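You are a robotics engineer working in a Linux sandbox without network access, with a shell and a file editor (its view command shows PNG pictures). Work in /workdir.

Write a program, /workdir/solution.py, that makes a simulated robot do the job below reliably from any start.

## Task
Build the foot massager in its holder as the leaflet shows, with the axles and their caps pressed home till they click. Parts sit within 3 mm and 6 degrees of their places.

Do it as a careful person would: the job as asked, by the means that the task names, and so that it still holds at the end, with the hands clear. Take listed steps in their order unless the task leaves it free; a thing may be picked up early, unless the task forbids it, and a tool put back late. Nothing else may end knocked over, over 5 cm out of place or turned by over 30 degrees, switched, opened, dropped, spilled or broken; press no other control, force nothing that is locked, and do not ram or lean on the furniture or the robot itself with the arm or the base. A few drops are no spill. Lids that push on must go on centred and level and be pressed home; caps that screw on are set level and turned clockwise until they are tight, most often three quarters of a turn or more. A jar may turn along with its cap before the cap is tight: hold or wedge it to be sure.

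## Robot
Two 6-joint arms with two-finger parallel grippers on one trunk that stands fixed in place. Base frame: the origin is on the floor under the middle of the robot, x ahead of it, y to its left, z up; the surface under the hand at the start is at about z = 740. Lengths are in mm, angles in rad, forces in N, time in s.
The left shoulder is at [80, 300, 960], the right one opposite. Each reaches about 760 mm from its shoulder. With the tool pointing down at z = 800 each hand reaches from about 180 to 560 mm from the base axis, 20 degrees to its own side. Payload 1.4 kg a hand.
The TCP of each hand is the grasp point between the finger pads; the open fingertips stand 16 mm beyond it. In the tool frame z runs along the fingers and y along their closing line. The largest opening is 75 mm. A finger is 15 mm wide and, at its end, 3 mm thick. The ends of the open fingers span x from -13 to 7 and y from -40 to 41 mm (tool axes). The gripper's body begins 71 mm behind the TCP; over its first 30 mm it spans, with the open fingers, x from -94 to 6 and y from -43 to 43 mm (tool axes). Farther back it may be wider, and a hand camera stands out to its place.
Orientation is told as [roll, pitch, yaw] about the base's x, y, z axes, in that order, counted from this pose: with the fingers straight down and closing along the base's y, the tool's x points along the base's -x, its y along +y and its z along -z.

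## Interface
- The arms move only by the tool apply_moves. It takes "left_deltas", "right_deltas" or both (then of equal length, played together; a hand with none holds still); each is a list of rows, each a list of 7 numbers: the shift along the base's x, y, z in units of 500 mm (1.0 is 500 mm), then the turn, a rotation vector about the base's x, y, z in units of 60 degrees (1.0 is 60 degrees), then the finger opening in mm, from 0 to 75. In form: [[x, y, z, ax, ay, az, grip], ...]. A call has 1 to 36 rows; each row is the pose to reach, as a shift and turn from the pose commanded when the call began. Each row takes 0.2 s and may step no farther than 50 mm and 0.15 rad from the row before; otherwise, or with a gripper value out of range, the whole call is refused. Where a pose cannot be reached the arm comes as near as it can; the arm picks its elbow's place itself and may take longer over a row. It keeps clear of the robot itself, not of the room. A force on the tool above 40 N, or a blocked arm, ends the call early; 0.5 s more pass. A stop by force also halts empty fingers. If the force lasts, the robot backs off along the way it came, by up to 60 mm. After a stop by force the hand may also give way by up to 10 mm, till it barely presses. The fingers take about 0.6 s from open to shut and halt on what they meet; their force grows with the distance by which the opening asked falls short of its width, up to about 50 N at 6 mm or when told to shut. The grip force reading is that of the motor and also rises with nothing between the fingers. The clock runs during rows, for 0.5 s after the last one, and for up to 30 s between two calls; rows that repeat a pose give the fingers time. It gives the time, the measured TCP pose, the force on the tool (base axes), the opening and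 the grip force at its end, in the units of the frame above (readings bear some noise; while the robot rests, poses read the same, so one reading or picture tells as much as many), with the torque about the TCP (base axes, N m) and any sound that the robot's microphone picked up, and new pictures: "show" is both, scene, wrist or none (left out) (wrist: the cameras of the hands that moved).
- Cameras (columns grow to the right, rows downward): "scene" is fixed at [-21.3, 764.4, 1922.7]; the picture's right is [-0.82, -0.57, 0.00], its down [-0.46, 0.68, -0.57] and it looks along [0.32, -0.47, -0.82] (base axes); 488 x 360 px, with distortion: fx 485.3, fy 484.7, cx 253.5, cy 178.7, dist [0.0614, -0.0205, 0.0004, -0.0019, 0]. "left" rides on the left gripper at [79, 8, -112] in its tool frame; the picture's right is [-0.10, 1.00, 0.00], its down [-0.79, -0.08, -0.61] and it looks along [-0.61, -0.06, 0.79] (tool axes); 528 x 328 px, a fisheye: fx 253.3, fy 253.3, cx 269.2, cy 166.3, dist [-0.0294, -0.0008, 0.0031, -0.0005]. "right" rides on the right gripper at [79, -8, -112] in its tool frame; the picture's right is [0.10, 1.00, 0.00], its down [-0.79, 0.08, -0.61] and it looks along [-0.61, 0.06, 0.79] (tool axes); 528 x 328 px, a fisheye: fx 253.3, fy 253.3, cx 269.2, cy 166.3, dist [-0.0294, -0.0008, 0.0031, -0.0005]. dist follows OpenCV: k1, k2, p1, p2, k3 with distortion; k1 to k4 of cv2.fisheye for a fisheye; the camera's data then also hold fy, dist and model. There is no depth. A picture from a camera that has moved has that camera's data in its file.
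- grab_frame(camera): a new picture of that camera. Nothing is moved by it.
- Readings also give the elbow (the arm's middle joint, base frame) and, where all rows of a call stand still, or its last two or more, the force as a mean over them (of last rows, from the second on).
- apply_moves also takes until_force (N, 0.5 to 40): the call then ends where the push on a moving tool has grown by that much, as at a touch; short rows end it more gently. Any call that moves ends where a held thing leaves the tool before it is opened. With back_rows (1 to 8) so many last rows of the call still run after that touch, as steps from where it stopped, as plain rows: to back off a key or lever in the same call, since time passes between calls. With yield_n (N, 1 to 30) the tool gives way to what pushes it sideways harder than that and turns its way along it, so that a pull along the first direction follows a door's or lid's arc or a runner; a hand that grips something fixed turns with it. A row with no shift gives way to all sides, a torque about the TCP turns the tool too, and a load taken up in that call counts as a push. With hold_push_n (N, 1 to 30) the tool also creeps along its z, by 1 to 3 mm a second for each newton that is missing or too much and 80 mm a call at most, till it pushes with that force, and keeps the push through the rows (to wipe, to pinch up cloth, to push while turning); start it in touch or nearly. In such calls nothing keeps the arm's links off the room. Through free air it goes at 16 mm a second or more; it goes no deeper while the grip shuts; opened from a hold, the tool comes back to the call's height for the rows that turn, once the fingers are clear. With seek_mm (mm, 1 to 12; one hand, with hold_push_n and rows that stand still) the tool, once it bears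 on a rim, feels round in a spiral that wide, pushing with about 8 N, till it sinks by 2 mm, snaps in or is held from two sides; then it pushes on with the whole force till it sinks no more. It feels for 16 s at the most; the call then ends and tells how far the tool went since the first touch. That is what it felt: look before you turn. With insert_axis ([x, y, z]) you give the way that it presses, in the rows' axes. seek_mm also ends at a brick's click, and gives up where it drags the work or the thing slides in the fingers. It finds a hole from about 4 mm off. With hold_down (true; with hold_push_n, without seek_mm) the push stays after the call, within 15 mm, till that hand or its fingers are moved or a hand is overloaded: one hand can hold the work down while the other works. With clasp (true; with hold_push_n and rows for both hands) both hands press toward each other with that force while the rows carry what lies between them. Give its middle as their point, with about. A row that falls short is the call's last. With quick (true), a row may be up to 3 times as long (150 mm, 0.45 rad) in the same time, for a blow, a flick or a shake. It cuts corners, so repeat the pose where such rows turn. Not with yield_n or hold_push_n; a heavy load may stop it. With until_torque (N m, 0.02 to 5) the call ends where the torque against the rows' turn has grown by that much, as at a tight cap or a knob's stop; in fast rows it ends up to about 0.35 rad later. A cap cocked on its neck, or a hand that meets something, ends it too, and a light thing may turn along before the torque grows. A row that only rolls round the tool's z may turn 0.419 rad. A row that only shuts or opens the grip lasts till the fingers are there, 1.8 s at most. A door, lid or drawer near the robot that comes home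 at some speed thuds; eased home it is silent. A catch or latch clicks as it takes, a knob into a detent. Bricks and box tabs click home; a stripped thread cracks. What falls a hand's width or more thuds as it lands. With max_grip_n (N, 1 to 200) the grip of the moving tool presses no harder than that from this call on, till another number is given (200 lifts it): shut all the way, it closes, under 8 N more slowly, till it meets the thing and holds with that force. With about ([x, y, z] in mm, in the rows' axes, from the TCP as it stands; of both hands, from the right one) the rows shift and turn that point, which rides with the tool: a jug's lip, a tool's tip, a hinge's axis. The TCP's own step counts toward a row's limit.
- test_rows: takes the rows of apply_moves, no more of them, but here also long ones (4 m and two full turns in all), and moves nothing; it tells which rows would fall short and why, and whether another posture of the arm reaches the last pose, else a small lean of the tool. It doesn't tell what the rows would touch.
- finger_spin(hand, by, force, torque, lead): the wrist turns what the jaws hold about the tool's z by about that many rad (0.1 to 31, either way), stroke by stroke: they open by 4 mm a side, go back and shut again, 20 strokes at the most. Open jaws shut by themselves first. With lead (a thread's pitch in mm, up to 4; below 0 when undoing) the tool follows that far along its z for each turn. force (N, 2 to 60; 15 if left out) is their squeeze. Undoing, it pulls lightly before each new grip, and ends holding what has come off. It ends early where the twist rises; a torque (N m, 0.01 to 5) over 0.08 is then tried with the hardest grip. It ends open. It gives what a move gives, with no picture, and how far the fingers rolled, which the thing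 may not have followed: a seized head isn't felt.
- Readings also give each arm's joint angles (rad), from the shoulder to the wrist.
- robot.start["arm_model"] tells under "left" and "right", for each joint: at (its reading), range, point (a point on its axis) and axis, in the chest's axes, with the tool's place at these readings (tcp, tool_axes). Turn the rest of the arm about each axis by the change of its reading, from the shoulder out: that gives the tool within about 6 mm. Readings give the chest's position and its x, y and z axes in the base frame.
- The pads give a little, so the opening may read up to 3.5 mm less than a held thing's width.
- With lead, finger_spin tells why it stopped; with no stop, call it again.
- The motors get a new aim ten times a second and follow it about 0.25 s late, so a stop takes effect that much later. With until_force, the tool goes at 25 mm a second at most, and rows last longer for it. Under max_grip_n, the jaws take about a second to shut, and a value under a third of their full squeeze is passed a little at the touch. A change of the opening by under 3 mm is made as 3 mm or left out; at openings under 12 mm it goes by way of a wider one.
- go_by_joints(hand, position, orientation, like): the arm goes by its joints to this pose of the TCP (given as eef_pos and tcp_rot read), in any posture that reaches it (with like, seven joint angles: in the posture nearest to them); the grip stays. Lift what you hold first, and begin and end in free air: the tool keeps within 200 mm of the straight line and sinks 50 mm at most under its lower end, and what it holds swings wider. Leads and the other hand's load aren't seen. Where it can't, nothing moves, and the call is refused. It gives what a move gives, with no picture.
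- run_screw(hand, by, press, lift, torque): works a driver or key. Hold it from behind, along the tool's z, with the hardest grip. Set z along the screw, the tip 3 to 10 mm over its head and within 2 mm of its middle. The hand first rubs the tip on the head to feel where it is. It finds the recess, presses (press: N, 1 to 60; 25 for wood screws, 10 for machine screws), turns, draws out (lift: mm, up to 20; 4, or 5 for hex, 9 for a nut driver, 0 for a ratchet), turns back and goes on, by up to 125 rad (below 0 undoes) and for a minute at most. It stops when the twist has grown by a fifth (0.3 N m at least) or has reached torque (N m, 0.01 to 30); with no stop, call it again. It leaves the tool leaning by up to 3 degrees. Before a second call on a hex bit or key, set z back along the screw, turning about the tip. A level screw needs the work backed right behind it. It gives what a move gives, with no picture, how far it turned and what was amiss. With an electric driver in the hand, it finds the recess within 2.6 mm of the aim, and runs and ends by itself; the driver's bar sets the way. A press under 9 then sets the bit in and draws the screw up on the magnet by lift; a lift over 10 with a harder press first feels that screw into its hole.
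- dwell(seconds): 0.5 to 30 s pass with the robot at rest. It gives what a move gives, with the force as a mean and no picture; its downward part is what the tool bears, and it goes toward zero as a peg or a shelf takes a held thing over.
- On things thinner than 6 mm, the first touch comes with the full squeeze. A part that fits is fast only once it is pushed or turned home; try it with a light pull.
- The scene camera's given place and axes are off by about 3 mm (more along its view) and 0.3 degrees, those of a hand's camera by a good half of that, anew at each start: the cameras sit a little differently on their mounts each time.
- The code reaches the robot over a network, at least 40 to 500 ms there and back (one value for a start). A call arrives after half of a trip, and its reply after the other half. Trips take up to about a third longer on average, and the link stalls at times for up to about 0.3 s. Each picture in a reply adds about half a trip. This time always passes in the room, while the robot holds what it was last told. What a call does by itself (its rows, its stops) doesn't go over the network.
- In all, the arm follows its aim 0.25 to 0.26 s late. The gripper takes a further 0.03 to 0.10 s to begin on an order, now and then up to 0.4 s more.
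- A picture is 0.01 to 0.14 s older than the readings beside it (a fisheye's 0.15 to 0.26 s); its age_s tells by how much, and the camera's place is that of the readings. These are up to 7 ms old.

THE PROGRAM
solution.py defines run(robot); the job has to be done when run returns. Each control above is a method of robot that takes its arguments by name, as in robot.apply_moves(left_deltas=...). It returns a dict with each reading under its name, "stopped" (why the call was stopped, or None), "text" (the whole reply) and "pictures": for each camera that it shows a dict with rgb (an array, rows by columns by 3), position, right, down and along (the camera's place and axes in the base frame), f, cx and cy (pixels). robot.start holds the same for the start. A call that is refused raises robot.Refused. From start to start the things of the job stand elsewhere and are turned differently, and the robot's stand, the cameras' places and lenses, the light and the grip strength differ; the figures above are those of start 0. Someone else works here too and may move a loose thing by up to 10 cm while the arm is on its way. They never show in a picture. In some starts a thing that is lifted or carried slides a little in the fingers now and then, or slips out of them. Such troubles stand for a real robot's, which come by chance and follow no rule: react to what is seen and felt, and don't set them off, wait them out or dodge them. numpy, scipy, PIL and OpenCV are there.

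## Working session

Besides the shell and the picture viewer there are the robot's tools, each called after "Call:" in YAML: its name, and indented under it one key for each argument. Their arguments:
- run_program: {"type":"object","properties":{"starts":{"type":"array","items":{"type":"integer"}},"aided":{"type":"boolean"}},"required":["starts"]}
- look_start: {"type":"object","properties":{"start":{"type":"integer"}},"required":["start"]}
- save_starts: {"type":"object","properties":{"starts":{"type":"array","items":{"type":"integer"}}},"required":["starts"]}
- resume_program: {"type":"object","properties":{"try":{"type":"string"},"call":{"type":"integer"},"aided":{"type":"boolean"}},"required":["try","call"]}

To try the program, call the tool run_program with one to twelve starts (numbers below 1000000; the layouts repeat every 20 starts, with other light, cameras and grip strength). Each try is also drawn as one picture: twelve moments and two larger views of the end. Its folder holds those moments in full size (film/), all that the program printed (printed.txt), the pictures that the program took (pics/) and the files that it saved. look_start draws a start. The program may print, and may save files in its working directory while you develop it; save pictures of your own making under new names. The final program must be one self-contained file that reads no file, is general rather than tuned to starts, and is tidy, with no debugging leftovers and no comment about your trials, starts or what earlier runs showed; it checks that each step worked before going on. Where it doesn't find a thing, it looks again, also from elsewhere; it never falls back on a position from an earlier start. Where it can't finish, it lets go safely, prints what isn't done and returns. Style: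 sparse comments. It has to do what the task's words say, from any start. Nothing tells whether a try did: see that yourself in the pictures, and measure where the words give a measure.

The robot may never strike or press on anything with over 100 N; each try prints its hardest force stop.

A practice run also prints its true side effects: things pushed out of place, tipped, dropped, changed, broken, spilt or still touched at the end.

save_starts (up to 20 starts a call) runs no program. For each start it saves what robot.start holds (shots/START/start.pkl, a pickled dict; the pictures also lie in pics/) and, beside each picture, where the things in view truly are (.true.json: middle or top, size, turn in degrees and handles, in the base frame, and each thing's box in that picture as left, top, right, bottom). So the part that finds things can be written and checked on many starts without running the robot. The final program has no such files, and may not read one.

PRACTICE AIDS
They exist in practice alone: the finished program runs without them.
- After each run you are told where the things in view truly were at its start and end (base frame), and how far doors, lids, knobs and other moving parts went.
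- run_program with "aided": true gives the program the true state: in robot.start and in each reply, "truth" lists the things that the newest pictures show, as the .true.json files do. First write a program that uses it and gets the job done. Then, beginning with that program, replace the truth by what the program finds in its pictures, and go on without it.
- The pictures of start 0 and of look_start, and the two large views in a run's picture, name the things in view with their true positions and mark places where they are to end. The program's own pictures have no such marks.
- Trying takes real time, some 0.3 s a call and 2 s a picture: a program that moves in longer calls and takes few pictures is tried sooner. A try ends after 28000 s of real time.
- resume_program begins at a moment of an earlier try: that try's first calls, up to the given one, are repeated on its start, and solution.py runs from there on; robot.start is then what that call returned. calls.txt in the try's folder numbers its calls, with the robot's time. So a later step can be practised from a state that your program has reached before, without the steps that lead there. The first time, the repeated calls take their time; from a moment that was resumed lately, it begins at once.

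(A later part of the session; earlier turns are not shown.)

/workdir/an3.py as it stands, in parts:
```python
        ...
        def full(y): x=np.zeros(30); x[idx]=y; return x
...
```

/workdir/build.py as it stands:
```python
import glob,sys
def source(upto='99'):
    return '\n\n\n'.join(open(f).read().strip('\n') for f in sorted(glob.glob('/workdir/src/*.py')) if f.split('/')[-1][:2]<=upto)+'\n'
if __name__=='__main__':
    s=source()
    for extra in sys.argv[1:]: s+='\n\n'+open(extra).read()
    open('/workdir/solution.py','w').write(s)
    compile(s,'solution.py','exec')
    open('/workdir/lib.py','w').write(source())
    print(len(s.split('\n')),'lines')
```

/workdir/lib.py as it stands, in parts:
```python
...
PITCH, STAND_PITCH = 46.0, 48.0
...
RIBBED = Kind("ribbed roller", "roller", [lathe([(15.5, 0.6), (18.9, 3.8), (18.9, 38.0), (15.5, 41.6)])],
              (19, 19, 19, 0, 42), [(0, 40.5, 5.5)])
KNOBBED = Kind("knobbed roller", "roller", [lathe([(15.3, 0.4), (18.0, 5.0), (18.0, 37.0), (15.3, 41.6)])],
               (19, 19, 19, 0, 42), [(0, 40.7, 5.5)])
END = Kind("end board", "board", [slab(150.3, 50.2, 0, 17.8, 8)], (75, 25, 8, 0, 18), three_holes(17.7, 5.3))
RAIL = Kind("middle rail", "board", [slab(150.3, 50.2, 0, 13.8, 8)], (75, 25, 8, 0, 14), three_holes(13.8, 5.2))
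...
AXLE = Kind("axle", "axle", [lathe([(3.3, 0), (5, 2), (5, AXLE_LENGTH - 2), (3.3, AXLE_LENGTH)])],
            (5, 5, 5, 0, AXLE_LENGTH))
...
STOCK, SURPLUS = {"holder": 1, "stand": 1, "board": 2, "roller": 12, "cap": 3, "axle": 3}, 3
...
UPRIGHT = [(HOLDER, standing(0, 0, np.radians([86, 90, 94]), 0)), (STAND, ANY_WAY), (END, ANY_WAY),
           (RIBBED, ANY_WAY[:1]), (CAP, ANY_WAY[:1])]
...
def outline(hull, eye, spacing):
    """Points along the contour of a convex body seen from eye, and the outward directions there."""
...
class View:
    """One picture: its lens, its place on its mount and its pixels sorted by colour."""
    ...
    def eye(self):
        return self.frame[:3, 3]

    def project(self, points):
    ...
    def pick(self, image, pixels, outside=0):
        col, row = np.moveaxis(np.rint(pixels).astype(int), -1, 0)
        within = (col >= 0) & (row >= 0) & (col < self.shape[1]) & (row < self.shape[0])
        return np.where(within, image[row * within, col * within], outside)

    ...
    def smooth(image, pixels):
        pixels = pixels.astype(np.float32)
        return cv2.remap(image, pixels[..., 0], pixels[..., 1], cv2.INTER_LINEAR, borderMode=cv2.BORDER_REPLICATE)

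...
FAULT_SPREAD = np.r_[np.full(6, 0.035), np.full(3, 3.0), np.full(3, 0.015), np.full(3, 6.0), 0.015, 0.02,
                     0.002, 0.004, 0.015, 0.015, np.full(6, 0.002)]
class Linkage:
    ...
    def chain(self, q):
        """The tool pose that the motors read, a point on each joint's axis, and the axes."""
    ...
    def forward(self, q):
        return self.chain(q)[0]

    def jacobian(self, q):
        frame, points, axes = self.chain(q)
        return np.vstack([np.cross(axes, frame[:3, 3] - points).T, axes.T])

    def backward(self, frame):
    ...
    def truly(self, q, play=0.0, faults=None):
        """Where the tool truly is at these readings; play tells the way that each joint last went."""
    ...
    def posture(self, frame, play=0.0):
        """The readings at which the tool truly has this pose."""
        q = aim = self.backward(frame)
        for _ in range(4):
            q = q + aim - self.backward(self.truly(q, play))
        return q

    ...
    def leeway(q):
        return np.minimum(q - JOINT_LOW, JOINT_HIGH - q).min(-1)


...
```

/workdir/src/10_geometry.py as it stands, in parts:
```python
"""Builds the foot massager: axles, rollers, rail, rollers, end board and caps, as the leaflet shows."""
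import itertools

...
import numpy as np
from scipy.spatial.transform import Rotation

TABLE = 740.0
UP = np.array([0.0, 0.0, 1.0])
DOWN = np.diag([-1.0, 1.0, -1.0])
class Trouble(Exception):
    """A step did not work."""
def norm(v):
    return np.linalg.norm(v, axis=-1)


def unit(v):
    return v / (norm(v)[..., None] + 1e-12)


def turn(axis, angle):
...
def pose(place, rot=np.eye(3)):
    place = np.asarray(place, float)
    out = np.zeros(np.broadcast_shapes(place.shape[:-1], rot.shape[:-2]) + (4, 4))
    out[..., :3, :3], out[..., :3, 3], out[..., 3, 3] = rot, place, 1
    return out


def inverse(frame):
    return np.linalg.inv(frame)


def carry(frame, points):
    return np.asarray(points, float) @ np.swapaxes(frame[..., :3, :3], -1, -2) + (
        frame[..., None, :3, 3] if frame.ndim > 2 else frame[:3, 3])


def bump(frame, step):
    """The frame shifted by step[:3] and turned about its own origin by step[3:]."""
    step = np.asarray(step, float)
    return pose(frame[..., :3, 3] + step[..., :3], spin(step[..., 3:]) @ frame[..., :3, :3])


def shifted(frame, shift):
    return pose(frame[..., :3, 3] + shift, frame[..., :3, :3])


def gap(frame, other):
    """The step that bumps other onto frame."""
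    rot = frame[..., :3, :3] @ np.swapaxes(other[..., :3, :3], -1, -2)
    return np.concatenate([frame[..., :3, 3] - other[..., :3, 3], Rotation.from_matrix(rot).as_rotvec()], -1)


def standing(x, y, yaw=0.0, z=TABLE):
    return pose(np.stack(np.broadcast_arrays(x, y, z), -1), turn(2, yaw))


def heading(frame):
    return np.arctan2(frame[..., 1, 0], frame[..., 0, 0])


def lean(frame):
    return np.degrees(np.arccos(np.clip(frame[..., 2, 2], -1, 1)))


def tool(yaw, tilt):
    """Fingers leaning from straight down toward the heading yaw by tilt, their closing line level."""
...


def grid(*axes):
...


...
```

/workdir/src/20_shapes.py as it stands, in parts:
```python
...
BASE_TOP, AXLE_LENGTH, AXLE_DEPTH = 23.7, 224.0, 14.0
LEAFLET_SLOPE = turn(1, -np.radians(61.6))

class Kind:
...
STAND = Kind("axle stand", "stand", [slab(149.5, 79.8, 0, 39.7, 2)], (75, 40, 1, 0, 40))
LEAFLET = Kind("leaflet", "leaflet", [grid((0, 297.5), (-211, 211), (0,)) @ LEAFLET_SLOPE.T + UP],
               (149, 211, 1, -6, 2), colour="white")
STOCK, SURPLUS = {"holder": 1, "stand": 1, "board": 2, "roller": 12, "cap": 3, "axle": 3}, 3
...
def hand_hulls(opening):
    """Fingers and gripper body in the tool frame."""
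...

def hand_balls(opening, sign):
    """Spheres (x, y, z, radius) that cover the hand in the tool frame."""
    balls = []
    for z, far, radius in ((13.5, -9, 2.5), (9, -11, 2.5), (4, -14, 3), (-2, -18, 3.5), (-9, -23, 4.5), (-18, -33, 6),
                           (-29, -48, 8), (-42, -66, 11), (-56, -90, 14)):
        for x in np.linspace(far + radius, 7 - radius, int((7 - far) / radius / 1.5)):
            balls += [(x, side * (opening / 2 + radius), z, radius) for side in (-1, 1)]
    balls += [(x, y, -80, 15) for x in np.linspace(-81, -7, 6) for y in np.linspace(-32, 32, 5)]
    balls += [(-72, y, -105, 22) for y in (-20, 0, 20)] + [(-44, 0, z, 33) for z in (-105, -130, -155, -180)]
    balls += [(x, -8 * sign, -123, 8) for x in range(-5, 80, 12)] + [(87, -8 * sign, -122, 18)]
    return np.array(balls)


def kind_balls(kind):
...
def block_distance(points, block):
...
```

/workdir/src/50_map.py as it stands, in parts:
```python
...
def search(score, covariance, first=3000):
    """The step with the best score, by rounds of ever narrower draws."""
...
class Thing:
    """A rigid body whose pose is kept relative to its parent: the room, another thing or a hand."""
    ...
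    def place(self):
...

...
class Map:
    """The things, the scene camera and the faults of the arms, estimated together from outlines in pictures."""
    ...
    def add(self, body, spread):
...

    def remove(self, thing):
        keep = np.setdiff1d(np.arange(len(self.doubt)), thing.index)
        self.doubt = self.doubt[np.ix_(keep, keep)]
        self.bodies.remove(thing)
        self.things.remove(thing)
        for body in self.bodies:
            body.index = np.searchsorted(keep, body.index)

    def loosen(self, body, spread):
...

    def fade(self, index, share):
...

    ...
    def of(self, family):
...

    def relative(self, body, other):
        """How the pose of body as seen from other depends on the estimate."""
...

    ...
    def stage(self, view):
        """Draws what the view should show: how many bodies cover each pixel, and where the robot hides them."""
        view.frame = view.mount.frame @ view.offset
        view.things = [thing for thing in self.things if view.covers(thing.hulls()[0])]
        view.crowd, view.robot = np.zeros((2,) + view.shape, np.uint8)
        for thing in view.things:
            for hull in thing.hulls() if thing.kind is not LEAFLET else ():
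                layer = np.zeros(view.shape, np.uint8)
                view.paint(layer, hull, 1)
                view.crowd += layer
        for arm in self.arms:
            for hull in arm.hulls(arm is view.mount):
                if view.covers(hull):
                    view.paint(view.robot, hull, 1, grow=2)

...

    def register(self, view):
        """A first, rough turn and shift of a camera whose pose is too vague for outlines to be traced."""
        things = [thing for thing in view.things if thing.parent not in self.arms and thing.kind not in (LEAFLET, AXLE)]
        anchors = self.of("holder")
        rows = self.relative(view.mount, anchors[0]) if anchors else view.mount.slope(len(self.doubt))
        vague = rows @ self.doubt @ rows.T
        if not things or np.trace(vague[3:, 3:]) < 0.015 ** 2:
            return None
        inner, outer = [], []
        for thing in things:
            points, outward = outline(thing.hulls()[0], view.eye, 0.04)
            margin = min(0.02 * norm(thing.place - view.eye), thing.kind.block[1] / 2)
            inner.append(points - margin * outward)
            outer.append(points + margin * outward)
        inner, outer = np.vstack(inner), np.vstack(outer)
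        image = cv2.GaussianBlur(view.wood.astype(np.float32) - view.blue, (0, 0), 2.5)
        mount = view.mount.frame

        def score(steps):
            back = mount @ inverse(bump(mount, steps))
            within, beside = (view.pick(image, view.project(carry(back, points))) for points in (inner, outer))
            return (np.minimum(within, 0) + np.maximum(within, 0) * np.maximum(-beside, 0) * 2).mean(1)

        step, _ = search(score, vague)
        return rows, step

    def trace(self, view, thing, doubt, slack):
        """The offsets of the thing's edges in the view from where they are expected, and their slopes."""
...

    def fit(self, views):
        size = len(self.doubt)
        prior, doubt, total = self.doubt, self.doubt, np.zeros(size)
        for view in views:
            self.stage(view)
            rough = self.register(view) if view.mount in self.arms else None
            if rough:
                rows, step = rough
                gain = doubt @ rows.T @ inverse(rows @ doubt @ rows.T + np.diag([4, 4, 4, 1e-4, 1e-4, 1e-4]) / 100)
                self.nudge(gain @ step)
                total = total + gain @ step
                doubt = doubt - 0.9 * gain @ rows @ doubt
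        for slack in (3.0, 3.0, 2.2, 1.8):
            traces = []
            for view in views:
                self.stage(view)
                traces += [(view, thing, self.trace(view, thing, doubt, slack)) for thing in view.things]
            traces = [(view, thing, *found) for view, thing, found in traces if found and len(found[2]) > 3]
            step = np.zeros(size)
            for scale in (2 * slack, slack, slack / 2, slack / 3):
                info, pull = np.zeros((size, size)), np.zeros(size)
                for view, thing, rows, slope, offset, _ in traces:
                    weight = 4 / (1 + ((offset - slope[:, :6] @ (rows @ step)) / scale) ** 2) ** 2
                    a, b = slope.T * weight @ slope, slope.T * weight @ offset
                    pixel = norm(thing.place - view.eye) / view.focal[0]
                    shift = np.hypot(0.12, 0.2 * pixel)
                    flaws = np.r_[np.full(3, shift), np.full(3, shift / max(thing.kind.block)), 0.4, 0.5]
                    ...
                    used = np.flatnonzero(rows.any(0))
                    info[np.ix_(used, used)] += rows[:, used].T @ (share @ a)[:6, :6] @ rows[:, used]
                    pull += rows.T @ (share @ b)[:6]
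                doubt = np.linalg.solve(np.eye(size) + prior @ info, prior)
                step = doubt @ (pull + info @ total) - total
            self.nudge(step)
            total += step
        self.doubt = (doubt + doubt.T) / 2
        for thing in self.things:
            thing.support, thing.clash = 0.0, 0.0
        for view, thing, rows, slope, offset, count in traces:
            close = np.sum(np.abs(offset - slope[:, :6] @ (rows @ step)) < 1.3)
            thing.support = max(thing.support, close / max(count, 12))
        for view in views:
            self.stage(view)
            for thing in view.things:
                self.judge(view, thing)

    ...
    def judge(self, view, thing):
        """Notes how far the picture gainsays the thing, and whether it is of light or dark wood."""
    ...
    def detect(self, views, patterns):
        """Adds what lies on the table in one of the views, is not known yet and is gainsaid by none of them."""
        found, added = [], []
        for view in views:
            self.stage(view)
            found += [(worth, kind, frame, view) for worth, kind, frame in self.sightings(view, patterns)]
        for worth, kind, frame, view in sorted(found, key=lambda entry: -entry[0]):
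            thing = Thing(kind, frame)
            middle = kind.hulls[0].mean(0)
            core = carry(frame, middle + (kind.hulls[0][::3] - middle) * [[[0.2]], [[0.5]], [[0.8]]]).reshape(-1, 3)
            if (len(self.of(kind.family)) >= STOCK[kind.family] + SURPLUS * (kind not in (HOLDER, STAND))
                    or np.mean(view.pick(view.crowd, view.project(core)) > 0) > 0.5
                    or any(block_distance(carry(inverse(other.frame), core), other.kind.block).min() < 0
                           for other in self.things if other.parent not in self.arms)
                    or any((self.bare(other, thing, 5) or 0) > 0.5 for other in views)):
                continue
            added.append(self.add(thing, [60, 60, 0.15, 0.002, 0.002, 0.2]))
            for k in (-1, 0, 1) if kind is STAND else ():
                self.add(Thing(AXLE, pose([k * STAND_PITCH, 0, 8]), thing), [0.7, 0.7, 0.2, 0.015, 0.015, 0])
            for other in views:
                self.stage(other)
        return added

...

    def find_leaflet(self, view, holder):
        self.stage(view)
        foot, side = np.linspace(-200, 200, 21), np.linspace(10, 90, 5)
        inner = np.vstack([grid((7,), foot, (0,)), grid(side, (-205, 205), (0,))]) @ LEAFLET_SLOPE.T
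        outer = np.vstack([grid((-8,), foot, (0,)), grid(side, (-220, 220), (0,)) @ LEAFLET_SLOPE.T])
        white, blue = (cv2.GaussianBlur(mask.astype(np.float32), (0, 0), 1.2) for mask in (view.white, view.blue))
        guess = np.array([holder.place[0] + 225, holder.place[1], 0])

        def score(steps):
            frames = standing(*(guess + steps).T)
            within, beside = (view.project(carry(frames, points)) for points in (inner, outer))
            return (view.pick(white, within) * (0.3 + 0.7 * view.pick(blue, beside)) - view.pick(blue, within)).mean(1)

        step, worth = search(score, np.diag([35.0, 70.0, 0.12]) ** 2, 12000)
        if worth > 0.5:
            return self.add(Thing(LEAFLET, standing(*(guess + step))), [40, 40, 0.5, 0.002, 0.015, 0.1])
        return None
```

```bash
cd /workdir && python3 - <<'EOF'
p='/workdir/src/20_shapes.py'; s=open(p).read()
s=s.replace('''LEAFLET = Kind("leaflet", "leaflet", [grid((0, 297.5), (-211, 211), (0,)) @ LEAFLET_SLOPE.T + UP],
               (149, 211, 1, -6, 2), colour="white")''','''LEAFLET = Kind("leaflet", "leaflet", [grid((1, 298.5), (-211, 211), (0,))], (300, 213, 1, -60, 2), colour="white")''')
s=s.replace('''LEAFLET_SLOPE = turn(1, -np.radians(61.6))''','''LEAFLET_SLOPE = pose([0, 0, 0], turn(1, -np.radians(61.6)))''')
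open(p,'w').write(s)
p='/workdir/src/50_map.py'; s=open(p).read()
s=s.replace('''        inner = np.vstack([grid((7,), foot, (0,)), grid(side, (-205, 205), (0,))]) @ LEAFLET_SLOPE.T
        outer = np.vstack([grid((-8,), foot, (0,)), grid(side, (-220, 220), (0,)) @ LEAFLET_SLOPE.T])
''','''        inner = carry(LEAFLET_SLOPE, np.vstack([grid((7,), foot, (0,)), grid(side, (-205, 205), (0,))]))
        outer = np.vstack([grid((-8,), foot, (0,)), carry(LEAFLET_SLOPE, grid(side, (-220, 220), (0,)))])
''')
a=s.index('    def find_leaflet')
s=s[:a]+'''    def find_leaflet(self, views, holder):
        """Looks behind the holder for the white foot and sides of the leaflet on the cloth."""
        foot, side = np.linspace(-200, 200, 15), np.linspace(10, 90, 5)
        inner = carry(LEAFLET_SLOPE, np.vstack([grid((7,), foot, (0,)), grid(side, (-205, 205), (0,))]))
        outer = np.vstack([grid((-8,), foot, (0,)), carry(LEAFLET_SLOPE, grid(side, (-220, 220), (0,)))])
        guess = np.array([holder.place[0] + 220, holder.place[1] + 60, 0])
        masks = []
        for view in views:
            self.stage(view)
            masks.append([cv2.GaussianBlur(mask.astype(np.float32), (0, 0), 1.2) for mask in (view.white, view.blue)])

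        def score(steps):
            frames, hits, misses = standing(*(guess + steps).T), 0, 0
            for view, (white, blue) in zip(views, masks):
                within, beside = (view.project(carry(frames, points)) for points in (inner, outer))
                hits = np.maximum(hits, view.pick(white, within) * (0.3 + 0.7 * view.pick(blue, beside)))
                misses = np.maximum(misses, view.pick(blue, within))
            return (hits - misses).mean(1)

        step, worth = search(score, np.diag([25.0, 70.0, 0.09]) ** 2, 8000)
        if worth > 0.55:
            self.add(Thing(LEAFLET, standing(*(guess + step)) @ LEAFLET_SLOPE), [40, 40, 0.5, 0.002, 0.015, 0.1])
'''
open(p,'w').write(s)
EOF
cat > src/60_arm.py <<'EOF'
FRICTION = np.array([0.005, 0.018, 0.017, 0.021, 0.017, 0.016])
WOBBLE = np.array([0.9, 0.9, 0.9, 0.003, 0.003, 0.003])
SELF_SPAN = np.array([1, 1, 1, 150, 150, 150])


def camera_frame(picture):
    axes = np.array([picture["right"], picture["down"], picture["along"]], float).T
    return pose(picture["position"], Rotation.from_matrix(axes).as_matrix())


class Arm(Linkage):
    """One arm: its readings, where its hand truly is, and rows that lead each joint by its friction."""

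    def __init__(self, side, start):
        super().__init__(-1 if side == "left" else 1)
        self.side, self.index, self.load, self.grip = side, None, None, 75.0
        self.play, self.wobble = np.zeros(6), np.zeros(6)
        self.read(start)
        self.aim = self.q.copy()
        self.camera = inverse(self.reading) @ camera_frame(start["pictures"][side])

    def read(self, reply):
        side = self.side
        rot = Rotation.from_euler("xyz", reply[side + "_tcp_rot"]).as_matrix()
        self.reading, self.width = pose(reply[side + "_eef_pos"], rot @ DOWN), reply[side + "_gripper_width"]
        self.force = np.array(reply[side + "_force"], float)
        q = np.delete(reply[side + "_joint angles"], 2)
        weight = np.array([6, 6, 6, 2000, 2000, 2000])
        slope = np.vstack([self.jacobian(q) * weight[:, None], 3000 * np.eye(6)])
        self.q = q + np.linalg.lstsq(slope, np.r_[gap(self.reading, self.forward(q)) * weight, np.zeros(6)], None)[0]
        self.nudge(np.zeros(len(self.faults) + 6))

    def nudge(self, step):
        self.faults, self.wobble = self.faults + step[:-6], self.wobble + step[-6:]
        self.frame = bump(self.truly(self.q, self.play), self.wobble)
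        self.angles = self.q + self.faults[21:] * self.play
        self.rates = None

    def slope(self, size):
        if self.rates is None:
            tries = self.truly(self.q, self.play, self.faults + np.diag(FAULT_SPREAD) * 0.01)
            self.rates = np.c_[gap(tries, self.truly(self.q, self.play)).T / (FAULT_SPREAD * 0.01), np.eye(6)]
        rows = np.zeros((6, size))
        rows[:, self.index] = self.rates
        return rows

    def hulls(self, from_hand):
        """What of the arm may hide things in a picture."""
        hulls = [carry(self.frame, hull) for hull in hand_hulls(self.width)]
        if not from_hand:
            cube = grid(*[(-32, 32)] * 3)
            joints = [*self.chain(self.q)[1][1:5], carry(self.frame, [-44, 0, -100])]
            hulls += [np.vstack([a + cube, b + cube]) for a, b in zip(joints, joints[1:])]
            hulls.append(carry(self.frame, grid((0, 102), (-20, 20), (-137, -107))))
        return hulls

    def balls(self, q, opening, load=None):
        """Centres and radii of spheres that cover the forearm, the hand and its load at these postures."""
        hand = hand_balls(opening, self.sign)
        if load is not None:
            hand = np.vstack([hand, load])
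        joints = self.chain(q)[1]
        links = [joints[..., 2, :] + share * (joints[..., 3, :] - joints[..., 2, :]) for share in np.linspace(0, 1, 7)]
        links = np.stack(links + [joints[..., 3:5, :].mean(-2), joints[..., 4, :]], -2)
        return np.concatenate([links, carry(self.truly(q), hand[:, :3])], -2), np.r_[np.full(9, 52), hand[:, 3]]

    def load_balls(self):
        return gripped(self.load.kind, self.load.local) if self.load else None

    def line(self, goal):
        """Postures along the straight way to the true pose goal."""
        step = gap(goal, self.frame)
        shares = np.linspace(0, 1, int(norm(step * SELF_SPAN) / 5) + 2)[1:, None]
        return self.posture(bump(self.frame, shares * step - self.wobble))

    def aims(self, postures, share):
        """What to ask of the joints so that they pass through the postures; a joint that turns back first crosses its play."""
        lead = FRICTION - self.faults[21:]
        aims, last, play = [self.aim], self.angles, self.play
        for q in postures:
            way = np.sign(q - last) * (np.abs(q - last) > 2e-4)
            new = np.where(way == 0, play, way * np.maximum(way * play, share))
            aims += [aims[-1] + lead * (new - play), aims[-1] + lead * (new - play) + q - last]
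            last, play = q, new
        return np.array(aims)

    def rows(self, aims, pace):
        """Up to 33 rows along the aims, pace mm apart, the aim that they reach, and whether that is the last."""
        frames = self.forward(aims)
        steps = gap(frames[1:], frames[:-1])
        way = np.r_[0, np.cumsum(np.maximum(norm(steps[:, :3]) / pace, norm(steps[:, 3:]) / min(0.005 * pace, 0.13)) + 1e-9)]
        marks = np.linspace(0, way[-1], int(way[-1]) + 2)[1:]
        reached = np.stack([np.interp(marks[:33], way, joint) for joint in aims.T], 1)
        steps = gap(self.forward(reached), frames[0]) / [500, 500, 500, np.pi / 3, np.pi / 3, np.pi / 3]
        return np.c_[steps, np.full(len(steps), self.grip)].tolist(), reached[-1], int(np.searchsorted(way, marks[:33][-1]))

    def moved(self, reply, aim):
        """Takes in the readings after a move toward aim, which is None where the move was cut short."""
        before = self.q
        self.read(reply)
        if aim is None:
            self.play = np.where(np.abs(self.q - before) > 0.002, np.sign(self.q - before), self.play)
            self.aim = self.q + FRICTION * self.play
        else:
            crossed = np.clip(self.play + (aim - self.aim) / FRICTION, -1, 1)
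            slid = (np.abs(self.q - before) > 0.001) & (np.abs(aim - self.q) > 0.4 * FRICTION)
            self.play = np.where(slid, np.sign(aim - self.q), crossed)
            self.aim = aim
        return norm(gap(self.forward(self.q), self.forward(before)) * SELF_SPAN)


def gripped(kind, local):
    balls = kind_balls(kind)
    return np.c_[carry(local, balls[:, :3]), balls[:, 3]]
EOF
python3 - <<'EOF'
import re
p='/workdir/src/20_shapes.py'; s=open(p).read()
s=s.replace("def hand_balls(","@functools.lru_cache(None)\ndef hand_balls(")
open(p,'w').write(s)
p='/workdir/src/10_geometry.py'; s=open(p).read()
s=s.replace("import itertools","import functools\nimport itertools")
open(p,'w').write(s)
EOF
cat runs/005_start2/calls.txt | head -8; python3 - <<'EOF'
import pickle
st,log=pickle.load(open('/workdir/runs/005_start2/log.pkl','rb'))
print(log[3]['o']['text']); print(log[3]['o'].keys())
EOF
```

```text
1 1.8 s apply_moves
2 3.6 s apply_moves
3 5.3 s apply_moves
4 7.2 s apply_moves
5 9.2 s apply_moves
6 11.3 s apply_moves
7 13.2 s apply_moves
8 14.8 s apply_moves
clock: 7.2
left_eef_pos: [288.6, 173.9, 997.5]
left_tcp_rot: [0.005, -0.018, -0.016]
left_force: [-0.3, 0.1, 0.6]
left_mean force: [-0.03, 0.02, -0.29]
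left_moment: [-0.01, 0.0, 0.02]
left_gripper_width: 75.0
left_grasp_force: 0.0
left_joint angles: [0.443, 0.098, 0.0, 1.651, 1.381, 1.583, 0.428]
left_elbow: [101.1, 280.2, 1222.9]
right_eef_pos: [287.5, -279.2, 813.7]
right_tcp_rot: [0.012, -0.406, 0.009]
right_force: [3.6, -0.5, -0.8]
right_mean force: [3.04, -1.16, -0.59]
right_moment: [0.06, 0.1, 0.07]
right_gripper_width: 75.0
right_grasp_force: 0.0
right_joint angles: [0.093, -0.122, 0.0, 2.674, 0.185, 1.592, 0.077]
right_elbow: [47.8, -300.9, 1222.1]
right joints allow a turn about the tool's z of: [2.094, -2.094]
chest position: [0.0, -0.1, 960.2]
chest axes: [[1.0, 0.0, 0.0], [0.0, 1.0, 0.0], [0.0, 0.0, 1.0]]
dict_keys(['stopped', 'text', 'clock', 'left_eef_pos', 'left_tcp_rot', 'left_force', 'left_mean force', 'left_moment', 'left_gripper_width', 'left_grasp_force', 'left_joint angles', 'left_elbow', 'right_eef_pos', 'right_tcp_rot', 'right_force', 'right_mean force', 'right_moment', 'right_gripper_width', 'right_grasp_force', 'right_joint angles', 'right_elbow', "right joints allow a turn about the tool's z of", 'chest position', 'chest axes', 'truth', 'pictures'])
```

```bash
cd /workdir && python3 - <<'EOF'
p='/workdir/src/60_arm.py'; s=open(p).read()
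a=s.index('    def aims('); b=s.index('    def moved(')
s=s[:a]+'''    def aims(self, postures, share=0.8):
        """What to ask of the joints to pass through the postures; a joint that turns back first crosses its play."""
        lead = FRICTION - self.faults[21:]
        aims = [self.aim, self.q + np.clip(self.aim - self.q, -1.6 * FRICTION, 1.6 * FRICTION)]
        last, play = self.angles, self.play
        for q in postures:
            way = np.sign(q - last) * (np.abs(q - last) > 2e-4)
            new = np.where(way == 0, play, way * np.maximum(way * play, share))
            aims += [aims[-1] + lead * (new - play), aims[-1] + lead * (new - play) + q - last]
            last, play = q, new
        return np.array(aims)

    def spaced(self, aims, pace):
        """One aim for each row, at most pace mm apart."""
        frames = self.forward(aims)
        steps = gap(frames[1:], frames[:-1])
        way = np.r_[0, np.cumsum(np.maximum(norm(steps[:, :3]) / pace, norm(steps[:, 3:]) / 0.12) + 1e-9)]
        marks = np.linspace(0, way[-1], int(way[-1]) + 2)[1:]
        return np.stack([np.interp(marks, way, joint) for joint in aims.T], 1)

    def rows(self, aims):
        steps = gap(self.forward(aims), self.forward(self.aim)) / np.repeat([500, np.pi / 3], 3)
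        return np.c_[steps, np.full(len(steps), self.grip)].tolist()

'''+s[b:]
open(p,'w').write(s)
p='/workdir/src/50_map.py'; s=open(p).read()
s=s.replace('''    def fit(self, views):
        size = len(self.doubt)
''','''    def fit(self, views, only=None):
        size = len(self.doubt)
''')
s=s.replace("rough = self.register(view) if view.mount in self.arms else None","rough = self.register(view) if view.mount in self.arms and not only else None")
s=s.replace('''                traces += [(view, thing, self.trace(view, thing, doubt, slack)) for thing in view.things]
''','''                traces += [(view, thing, self.trace(view, thing, doubt, slack))
                           for thing in view.things if not only or thing in only]
''')
s=s.replace('''        for thing in self.things:
            thing.support, thing.clash = 0.0, 0.0
''','''        for thing in only or self.things:
            thing.support, thing.clash = 0.0, 0.0
''')
s=s.replace('''            for thing in view.things:
                self.judge(view, thing)
''','''            for thing in view.things:
                if not only or thing in only:
                    self.judge(view, thing)
''')
s=s.replace('''                self.add(Thing(AXLE, pose([k * STAND_PITCH, 0, 8]), thing), [0.7, 0.7, 0.2, 0.015, 0.015, 0])
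''','''                added.append(self.add(Thing(AXLE, pose([k * STAND_PITCH, 0, 8]), thing), [0.7, 0.7, 0.2, 0.015, 0.015, 0]))
''')
s=s.replace('''    def remove(self, thing):
''','''    def remove(self, thing):
        for child in [other for other in self.things if other.parent is thing]:
            self.remove(child)
''')
s=s.replace('''    def register(self, view):''','''    def vagueness(self, mount):
        """How the pose of a camera's mount beside the holder depends on the estimate, and its covariance."""
        holders = self.of("holder")
        rows = self.relative(mount, holders[0]) if holders else mount.slope(len(self.doubt))
        return rows, rows @ self.doubt @ rows.T

    def register(self, view):''')
s=s.replace('''        anchors = self.of("holder")
        rows = self.relative(view.mount, anchors[0]) if anchors else view.mount.slope(len(self.doubt))
        vague = rows @ self.doubt @ rows.T
''','''        rows, vague = self.vagueness(view.mount)
''')
open(p,'w').write(s)
EOF
cat > src/70_rig.py <<'EOF'
FIXTURES = [(pose([40, 0, 800]), (124, 444, 1, 0, 58)), (pose([0, 0, 800]), (45, 45, 45, 0, 900)),
            (pose([60, 300, 800]), (62, 62, 62, 0, 215)), (pose([60, -300, 800]), (62, 62, 62, 0, 215))]


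class Rig:
    """The robot with its map: looking, and moving clear of what is known."""

    def __init__(self, robot):
        self.robot, self.map, self.sounds = robot, Map(), ""
        self.arms = self.map.arms = [Arm(side, robot.start) for side in ("left", "right")]
        for arm in self.arms:
            self.map.add(arm, np.r_[FAULT_SPREAD, WOBBLE])
        self.scene = self.map.add(Thing(None, camera_frame(robot.start["pictures"]["scene"])), np.repeat([4, 0.006], 3))
        self.draw = np.random.default_rng(0)

    def other(self, arm):
        return self.arms[arm is self.arms[0]]

    def view(self, mount):
        name, offset = (mount.side, mount.camera) if mount in self.arms else ("scene", np.eye(4))
        return View(self.robot.grab_frame(camera=name)["pictures"][name], mount, offset)

    def look(self, *mounts):
        """Takes pictures and brings the map up to date: what they gainsay goes, and what is missing is sought."""
        views = [self.view(mount) for mount in mounts]
        self.map.fit(views)
        trusted = [view for view in views if view.mount is self.scene or self.trusts(view)]
        if len(trusted) == len(views):
            for thing in list(self.map.things):
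                if thing.clash > 0.2 and not thing.parent and thing.kind is not LEAFLET:
                    self.map.remove(thing)
        patterns = [entry for entry in UPRIGHT if len(self.map.of(entry[0].family)) < STOCK[entry[0].family]]
        if trusted and patterns:
            added = self.map.detect(trusted, UPRIGHT)
            if added:
                self.map.fit(trusted, added)
        return views

    def trusts(self, view):
        votes = [1 if thing.support > 0.5 and thing.clash < 0.1 else -1 if thing.clash > 0.2 else 0
                 for thing in view.things if thing.parent not in self.arms]
        return sum(votes) >= 0 and np.trace(self.map.vagueness(view.mount)[1][3:, 3:]) < 0.015 ** 2

    def send(self, arm, aims, rest=1, **options):
        rows = arm.rows(aims)
        try:
            reply = self.robot.apply_moves(**{arm.side + "_deltas": rows + rows[-1:] * rest}, **options)
        except self.robot.Refused as why:
            raise Trouble(f"a move was refused ({why})") from why
        short = reply["stopped"] or ("out of reach" if "out of reach" in reply["text"] else None)
        share = np.exp(-arm.moved(reply, None if short else aims[-1]) / 150)
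        arm.wobble *= share
        arm.nudge(np.zeros(len(arm.index)))
        self.map.fade(arm.index[-6:], share)
        self.map.loosen(arm, np.r_[0 * FAULT_SPREAD, WOBBLE * np.sqrt(1 - share ** 2)])
        self.sounds += str(reply.get("sound", ""))
        if short:
            raise Trouble(f"the {arm.side} arm was stopped ({short})")

    def drive(self, arm, postures, pace=30, share=0.8):
        aims = arm.spaced(arm.aims(postures, share), pace)
        for part in np.array_split(aims, (len(aims) + 32) // 33):
            self.send(arm, part)

    def glide(self, arm, goal, pace=20):
        postures = arm.line(goal)
        if arm.leeway(postures).min() < 0:
            raise Trouble(f"a pose lies beyond the {arm.side} arm")
        self.drive(arm, postures, pace)

    def grip(self, arm, opening, **options):
        arm.grip = float(opening)
        self.send(arm, arm.aim[None], rest=3, **options)

    def clearance(self, arm, q, opening, load=None, skip=(), alone=False):
        """For each posture, the least distance of the arm and its load from anything else."""
        centres, radii = arm.balls(q, int(opening), load)
        own = len(radii) - (0 if load is None else len(load))
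        least = (centres[:, :own, 2] - radii[:own]).min(1) - TABLE + 8
        blocks = [(thing.frame, thing.kind.block) for thing in self.map.things
                  if thing not in skip and thing.parent not in self.arms]
        for frame, block in blocks + FIXTURES:
            back = inverse(frame)
            rough = block_distance(carry(back, centres[:, ::12]), block).min(1)
            near = rough < least.clip(max=60) + 150
            if near.any():
                least[near] = np.minimum(least[near], (block_distance(carry(back, centres[near]), block) - radii).min(1))
        if not alone:
            other = self.other(arm)
            theirs, sizes = other.balls(other.angles, int(other.width), other.load_balls())
            big = sizes > 8.5
            theirs, sizes = np.vstack([theirs[big], other.frame[:3, 3]]), np.r_[sizes[big], 25 + other.width / 2]
            big = radii > 4
            near = np.flatnonzero(cdist(centres[:, :14].reshape(-1, 3), theirs[::4]).reshape(len(q), -1).min(1) < 260)
            for k in near:
                least[k] = min(least[k], (cdist(centres[k, big], theirs) - sizes - radii[big, None]).min() - 12)
        return least

    def route(self, arm, goal):
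        """Postures that lead to the goal, by way of at most two others, with room to spare."""
        start, load = arm.angles, arm.load_balls()
        ends = self.clearance(arm, np.array([start, goal]), arm.width, load)

        def eased(q, rise, back):
            frame = arm.forward(q)
            inward = unit((arm.base - frame[:3, 3]) * [1, 1, 0])
            return arm.backward(shifted(frame, rise * UP + back * inward))

        options = [[]]
        for _ in range(150):
            top, back = self.draw.uniform(830, 1130), self.draw.uniform(0, 1, 2) ** 2 * 260
            vias = [eased(q, max(top - arm.forward(q)[2, 3], 0), b) for q, b in zip((start, goal), back)]
            options += [vias, [vias[0]], [vias[1]], [(vias[0] + vias[1]) / 2]]
        options = [np.array([start, *vias, goal]) for vias in options]
        options = [corners for corners in options if len(corners) == 2 or arm.leeway(corners[1:-1]).min() > 0.06]
        spans = [norm(np.diff(corners, axis=0) * [450, 450, 350, 220, 180, 130]) for corners in options]
        best, best_room = None, -1e9
        order = np.argsort([span.sum() + 40 * len(span) for span in spans])
        for k in order[np.unique(np.r_[0, np.linspace(0, len(order) - 1, 70)].astype(int))]:
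            way = np.r_[0, np.cumsum(spans[k] + 1e-6)]
            marks = np.union1d(np.linspace(0, way[-1], int(way[-1] / 22) + 2), way)
            postures = np.stack([np.interp(marks, way, joint) for joint in options[k].T], 1)
            wanted = np.minimum(np.minimum(ends[0] + 0.12 * marks, ends[1] + 0.12 * (way[-1] - marks)) - 1.5, 28)
            room = (self.clearance(arm, postures, arm.width, load) - wanted).min()
            if room > best_room:
                best, best_room = postures[1:], room
            if room > 0:
                break
        if best_room < -8:
            raise Trouble(f"the {arm.side} arm has no free way")
        return best

    def travel(self, arm, goal):
        self.drive(arm, self.route(arm, goal))

    def perch(self, arm, waist, roll=0.0):
        """A high posture near the shoulder, turned toward the middle by waist."""
        q = arm.backward(pose(arm.base + [270, 0, 85], tool(0, 14)))
        return q + np.radians([waist, 0, 0, 0, 0, roll])

    def vantage(self, arm, targets, worth, avoid=()):
        """The free posture that shows all the targets and whose camera place is worth most."""
        q = self.draw.uniform([-1.2, -0.6, 0.7, 0, 0.9, -1.85], [1.5, 1.3, 2.8, 1.3, 2.25, 1.85], (40000, 6))
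        q[:, 3] = np.pi - q[:, 1] - q[:, 2] - q[:, 3]
        q = q[arm.leeway(q) > 0.1]
        cameras = arm.truly(q) @ arm.camera
        rays = unit((targets - cameras[:, None, :3, 3]) @ cameras[:, :3, :3])
        shows = (rays[..., 2] > 0.62) & (rays[..., 1] > -0.5) & (rays[..., 1] < -0.12 + 0.9 * (np.abs(rays[..., 0]) > 0.6))
        q, cameras = q[shows.all(1)], cameras[shows.all(1)]
        q = q[np.argsort(-worth(cameras[:, :3, 3]))]
        for some in np.array_split(q, len(q) // 40 + 1):
            for posture in some[self.clearance(arm, some, arm.width) > 30] if len(some) else ():
                centres, radii = arm.balls(posture, int(arm.width))
                if all((cdist(centres, theirs) - sizes - radii[:, None]).min() > 40 for theirs, sizes in avoid):
                    return posture
        raise Trouble(f"the {arm.side} camera finds no place to look from")
EOF
sed -i 's/^from scipy.spatial.transform import Rotation/from scipy.spatial.distance import cdist\nfrom scipy.spatial.transform import Rotation/' src/10_geometry.py
cat > dev.py <<'EOF'
# ---- development aids (never part of the final program)
import pickle, time
np.set_printoptions(precision=2, suppress=True, linewidth=200)
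LOG = []
def overlay(M, view, k=2):
    M.stage(view)
    im = cv2.resize(np.clip(view.rgb[..., ::-1], 0, 255).astype(np.uint8), None, fx=k, fy=k, interpolation=cv2.INTER_CUBIC)
    for t in view.things:
        c = (0, 255, 0) if t.kind in (RIBBED, END) else (255, 255, 0) if t.kind in (KNOBBED, RAIL) else (255, 0, 255)
        if t.clash > .15: c = (0, 0, 255)
        for h in t.hulls() + [carry(t.frame, h) for h in t.kind.holes]:
            p = view.project(outline(h, view.eye, 0.005)[0])
            for a in np.rint(((p + .5) * k - .5) * 8).astype(np.int32)[::2]: cv2.circle(im, tuple(map(int, a)), 4, c, -1, cv2.LINE_AA, 3)
    return im
class Spy:
    def __init__(s, robot):
        s.r, s.start, s.Refused, s.n, s.last = robot, robot.start, robot.Refused, 0, robot.start
    def __getattr__(s, name):
        def call(**kw):
            o = getattr(s.r, name)(**kw); s.n += 1
            if name != 'grab_frame': s.last = o
            if 'truth' in o: s.truth = o['truth']
            extra = [l for l in o['text'].split('\n') if l and not l.startswith(('left', 'right', 'clock', 'chest'))] if name != 'grab_frame' else []
            if extra or o.get('stopped'): print('   #%d' % s.n, o.get('stopped'), extra)
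            return o
        return call
_look = Rig.look
def look(self, *mounts, **kw):
    t0 = time.process_time()
    before = [m.frame.copy() for m in mounts]; old = set(self.map.things)
    views = _look(self, *mounts, **kw)
    for v, b in zip(views, before):
        name = getattr(v.mount, 'side', 'scene')
        cv2.imwrite('o%03d_%s.jpg' % (self.robot.n, name), overlay(self.map, v), [cv2.IMWRITE_JPEG_QUALITY, 88])
        g = gap(v.mount.frame, b)
        print('  look #%d %s moved %s %.2fdeg sup %s%s%s %.1fs' % (self.robot.n, name, g[:3].round(1), np.degrees(norm(g[3:])),
              ''.join('%d' % min(9, t.support * 10) for t in v.things), ''.join(' +' + t.kind.name[:3] for t in self.map.things if t not in old),
              ''.join(' -' + t.kind.name[:3] for t in old if t not in self.map.things), time.process_time() - t0))
    return views
Rig.look = look
EOF
cat > exp1.py <<'EOF'
def run(robot):
    robot = Spy(robot)
    rig = Rig(robot); M = rig.map
    for arm in rig.arms:
        rig.drive(arm, np.linspace(arm.angles, rig.perch(arm, np.degrees(arm.angles[0])), 10))
        rig.drive(arm, np.linspace(arm.angles, rig.perch(arm, -55), 10))
    views = rig.look(rig.scene)
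    for arm in rig.arms:
        for waist, roll in ((30, 0), (25, 70), (-10, 70), (-15, -70), (-30, 0)):
            goal = rig.perch(arm, waist, roll)
            rig.drive(arm, np.linspace(arm.angles, goal, 20))
            print(arm.side, 'miss', (arm.angles - goal) * 1000, 'lag', (arm.aim - arm.q) * 1000)
            views += rig.look(arm)
    views += rig.look(rig.scene)
    print({f: len(M.of(f)) for f in STOCK})
    M.find_leaflet([views[0], views[1], views[6]], M.of('holder')[0])
    leaf = M.of('leaflet')[0]
    arm = rig.arms[int(leaf.place[1] < 0)]
    targets = carry(leaf.frame, grid((10, 140), (-110, 20), (0,)))
    ideal = carry(leaf.frame, [90, -45, 190])
    q = rig.vantage(arm, targets, lambda eyes: -norm(eyes - ideal))
    rig.travel(arm, q)
    v = rig.look(arm)[0]
    g = np.mgrid[310:-10:-.5, 220:-220:-.5]
    P = carry(leaf.frame, np.stack([g[0], g[1], 0 * g[0]], -1))
    cv2.imwrite('leaflet.png', np.clip(View.smooth(v.rgb, v.project(P))[..., ::-1], 0, 255))
    for t in M.things: print(t.kind.name, t.place.round(1), np.degrees(heading(t.frame)).round(1), lean(t.frame).round(1), 'seen', t.seen, 'shade %.2f' % t.shade)
    for a in rig.arms: print(a.faults * np.where(FAULT_SPREAD < 1, 1000, 1))
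    arm = rig.arms[1]
    rig.travel(arm, arm.posture(pose([330, -330, 1010], tool(0, 30))))
    for j in range(6):
        out = []
        for d in [30, 3, 3, 3] + [-8] * 6 + [-3, -3] + [8] * 6:
            e = np.zeros(6); e[j] = d / 1000 * (.4 if j == 0 and abs(d) == 8 else 1); q0 = arm.q.copy()
            if j in (0, 1, 3) or len(out) < 8:
                rig.send(arm, (arm.aim + e)[None]); out.append('%.1f(%.0f)' % ((arm.q - q0)[j] * 1000, (arm.aim - arm.q)[j] * 1000))
        print(j, ' '.join(out))
EOF
python3 build.py dev.py exp1.py
```

```text
1115 lines
```

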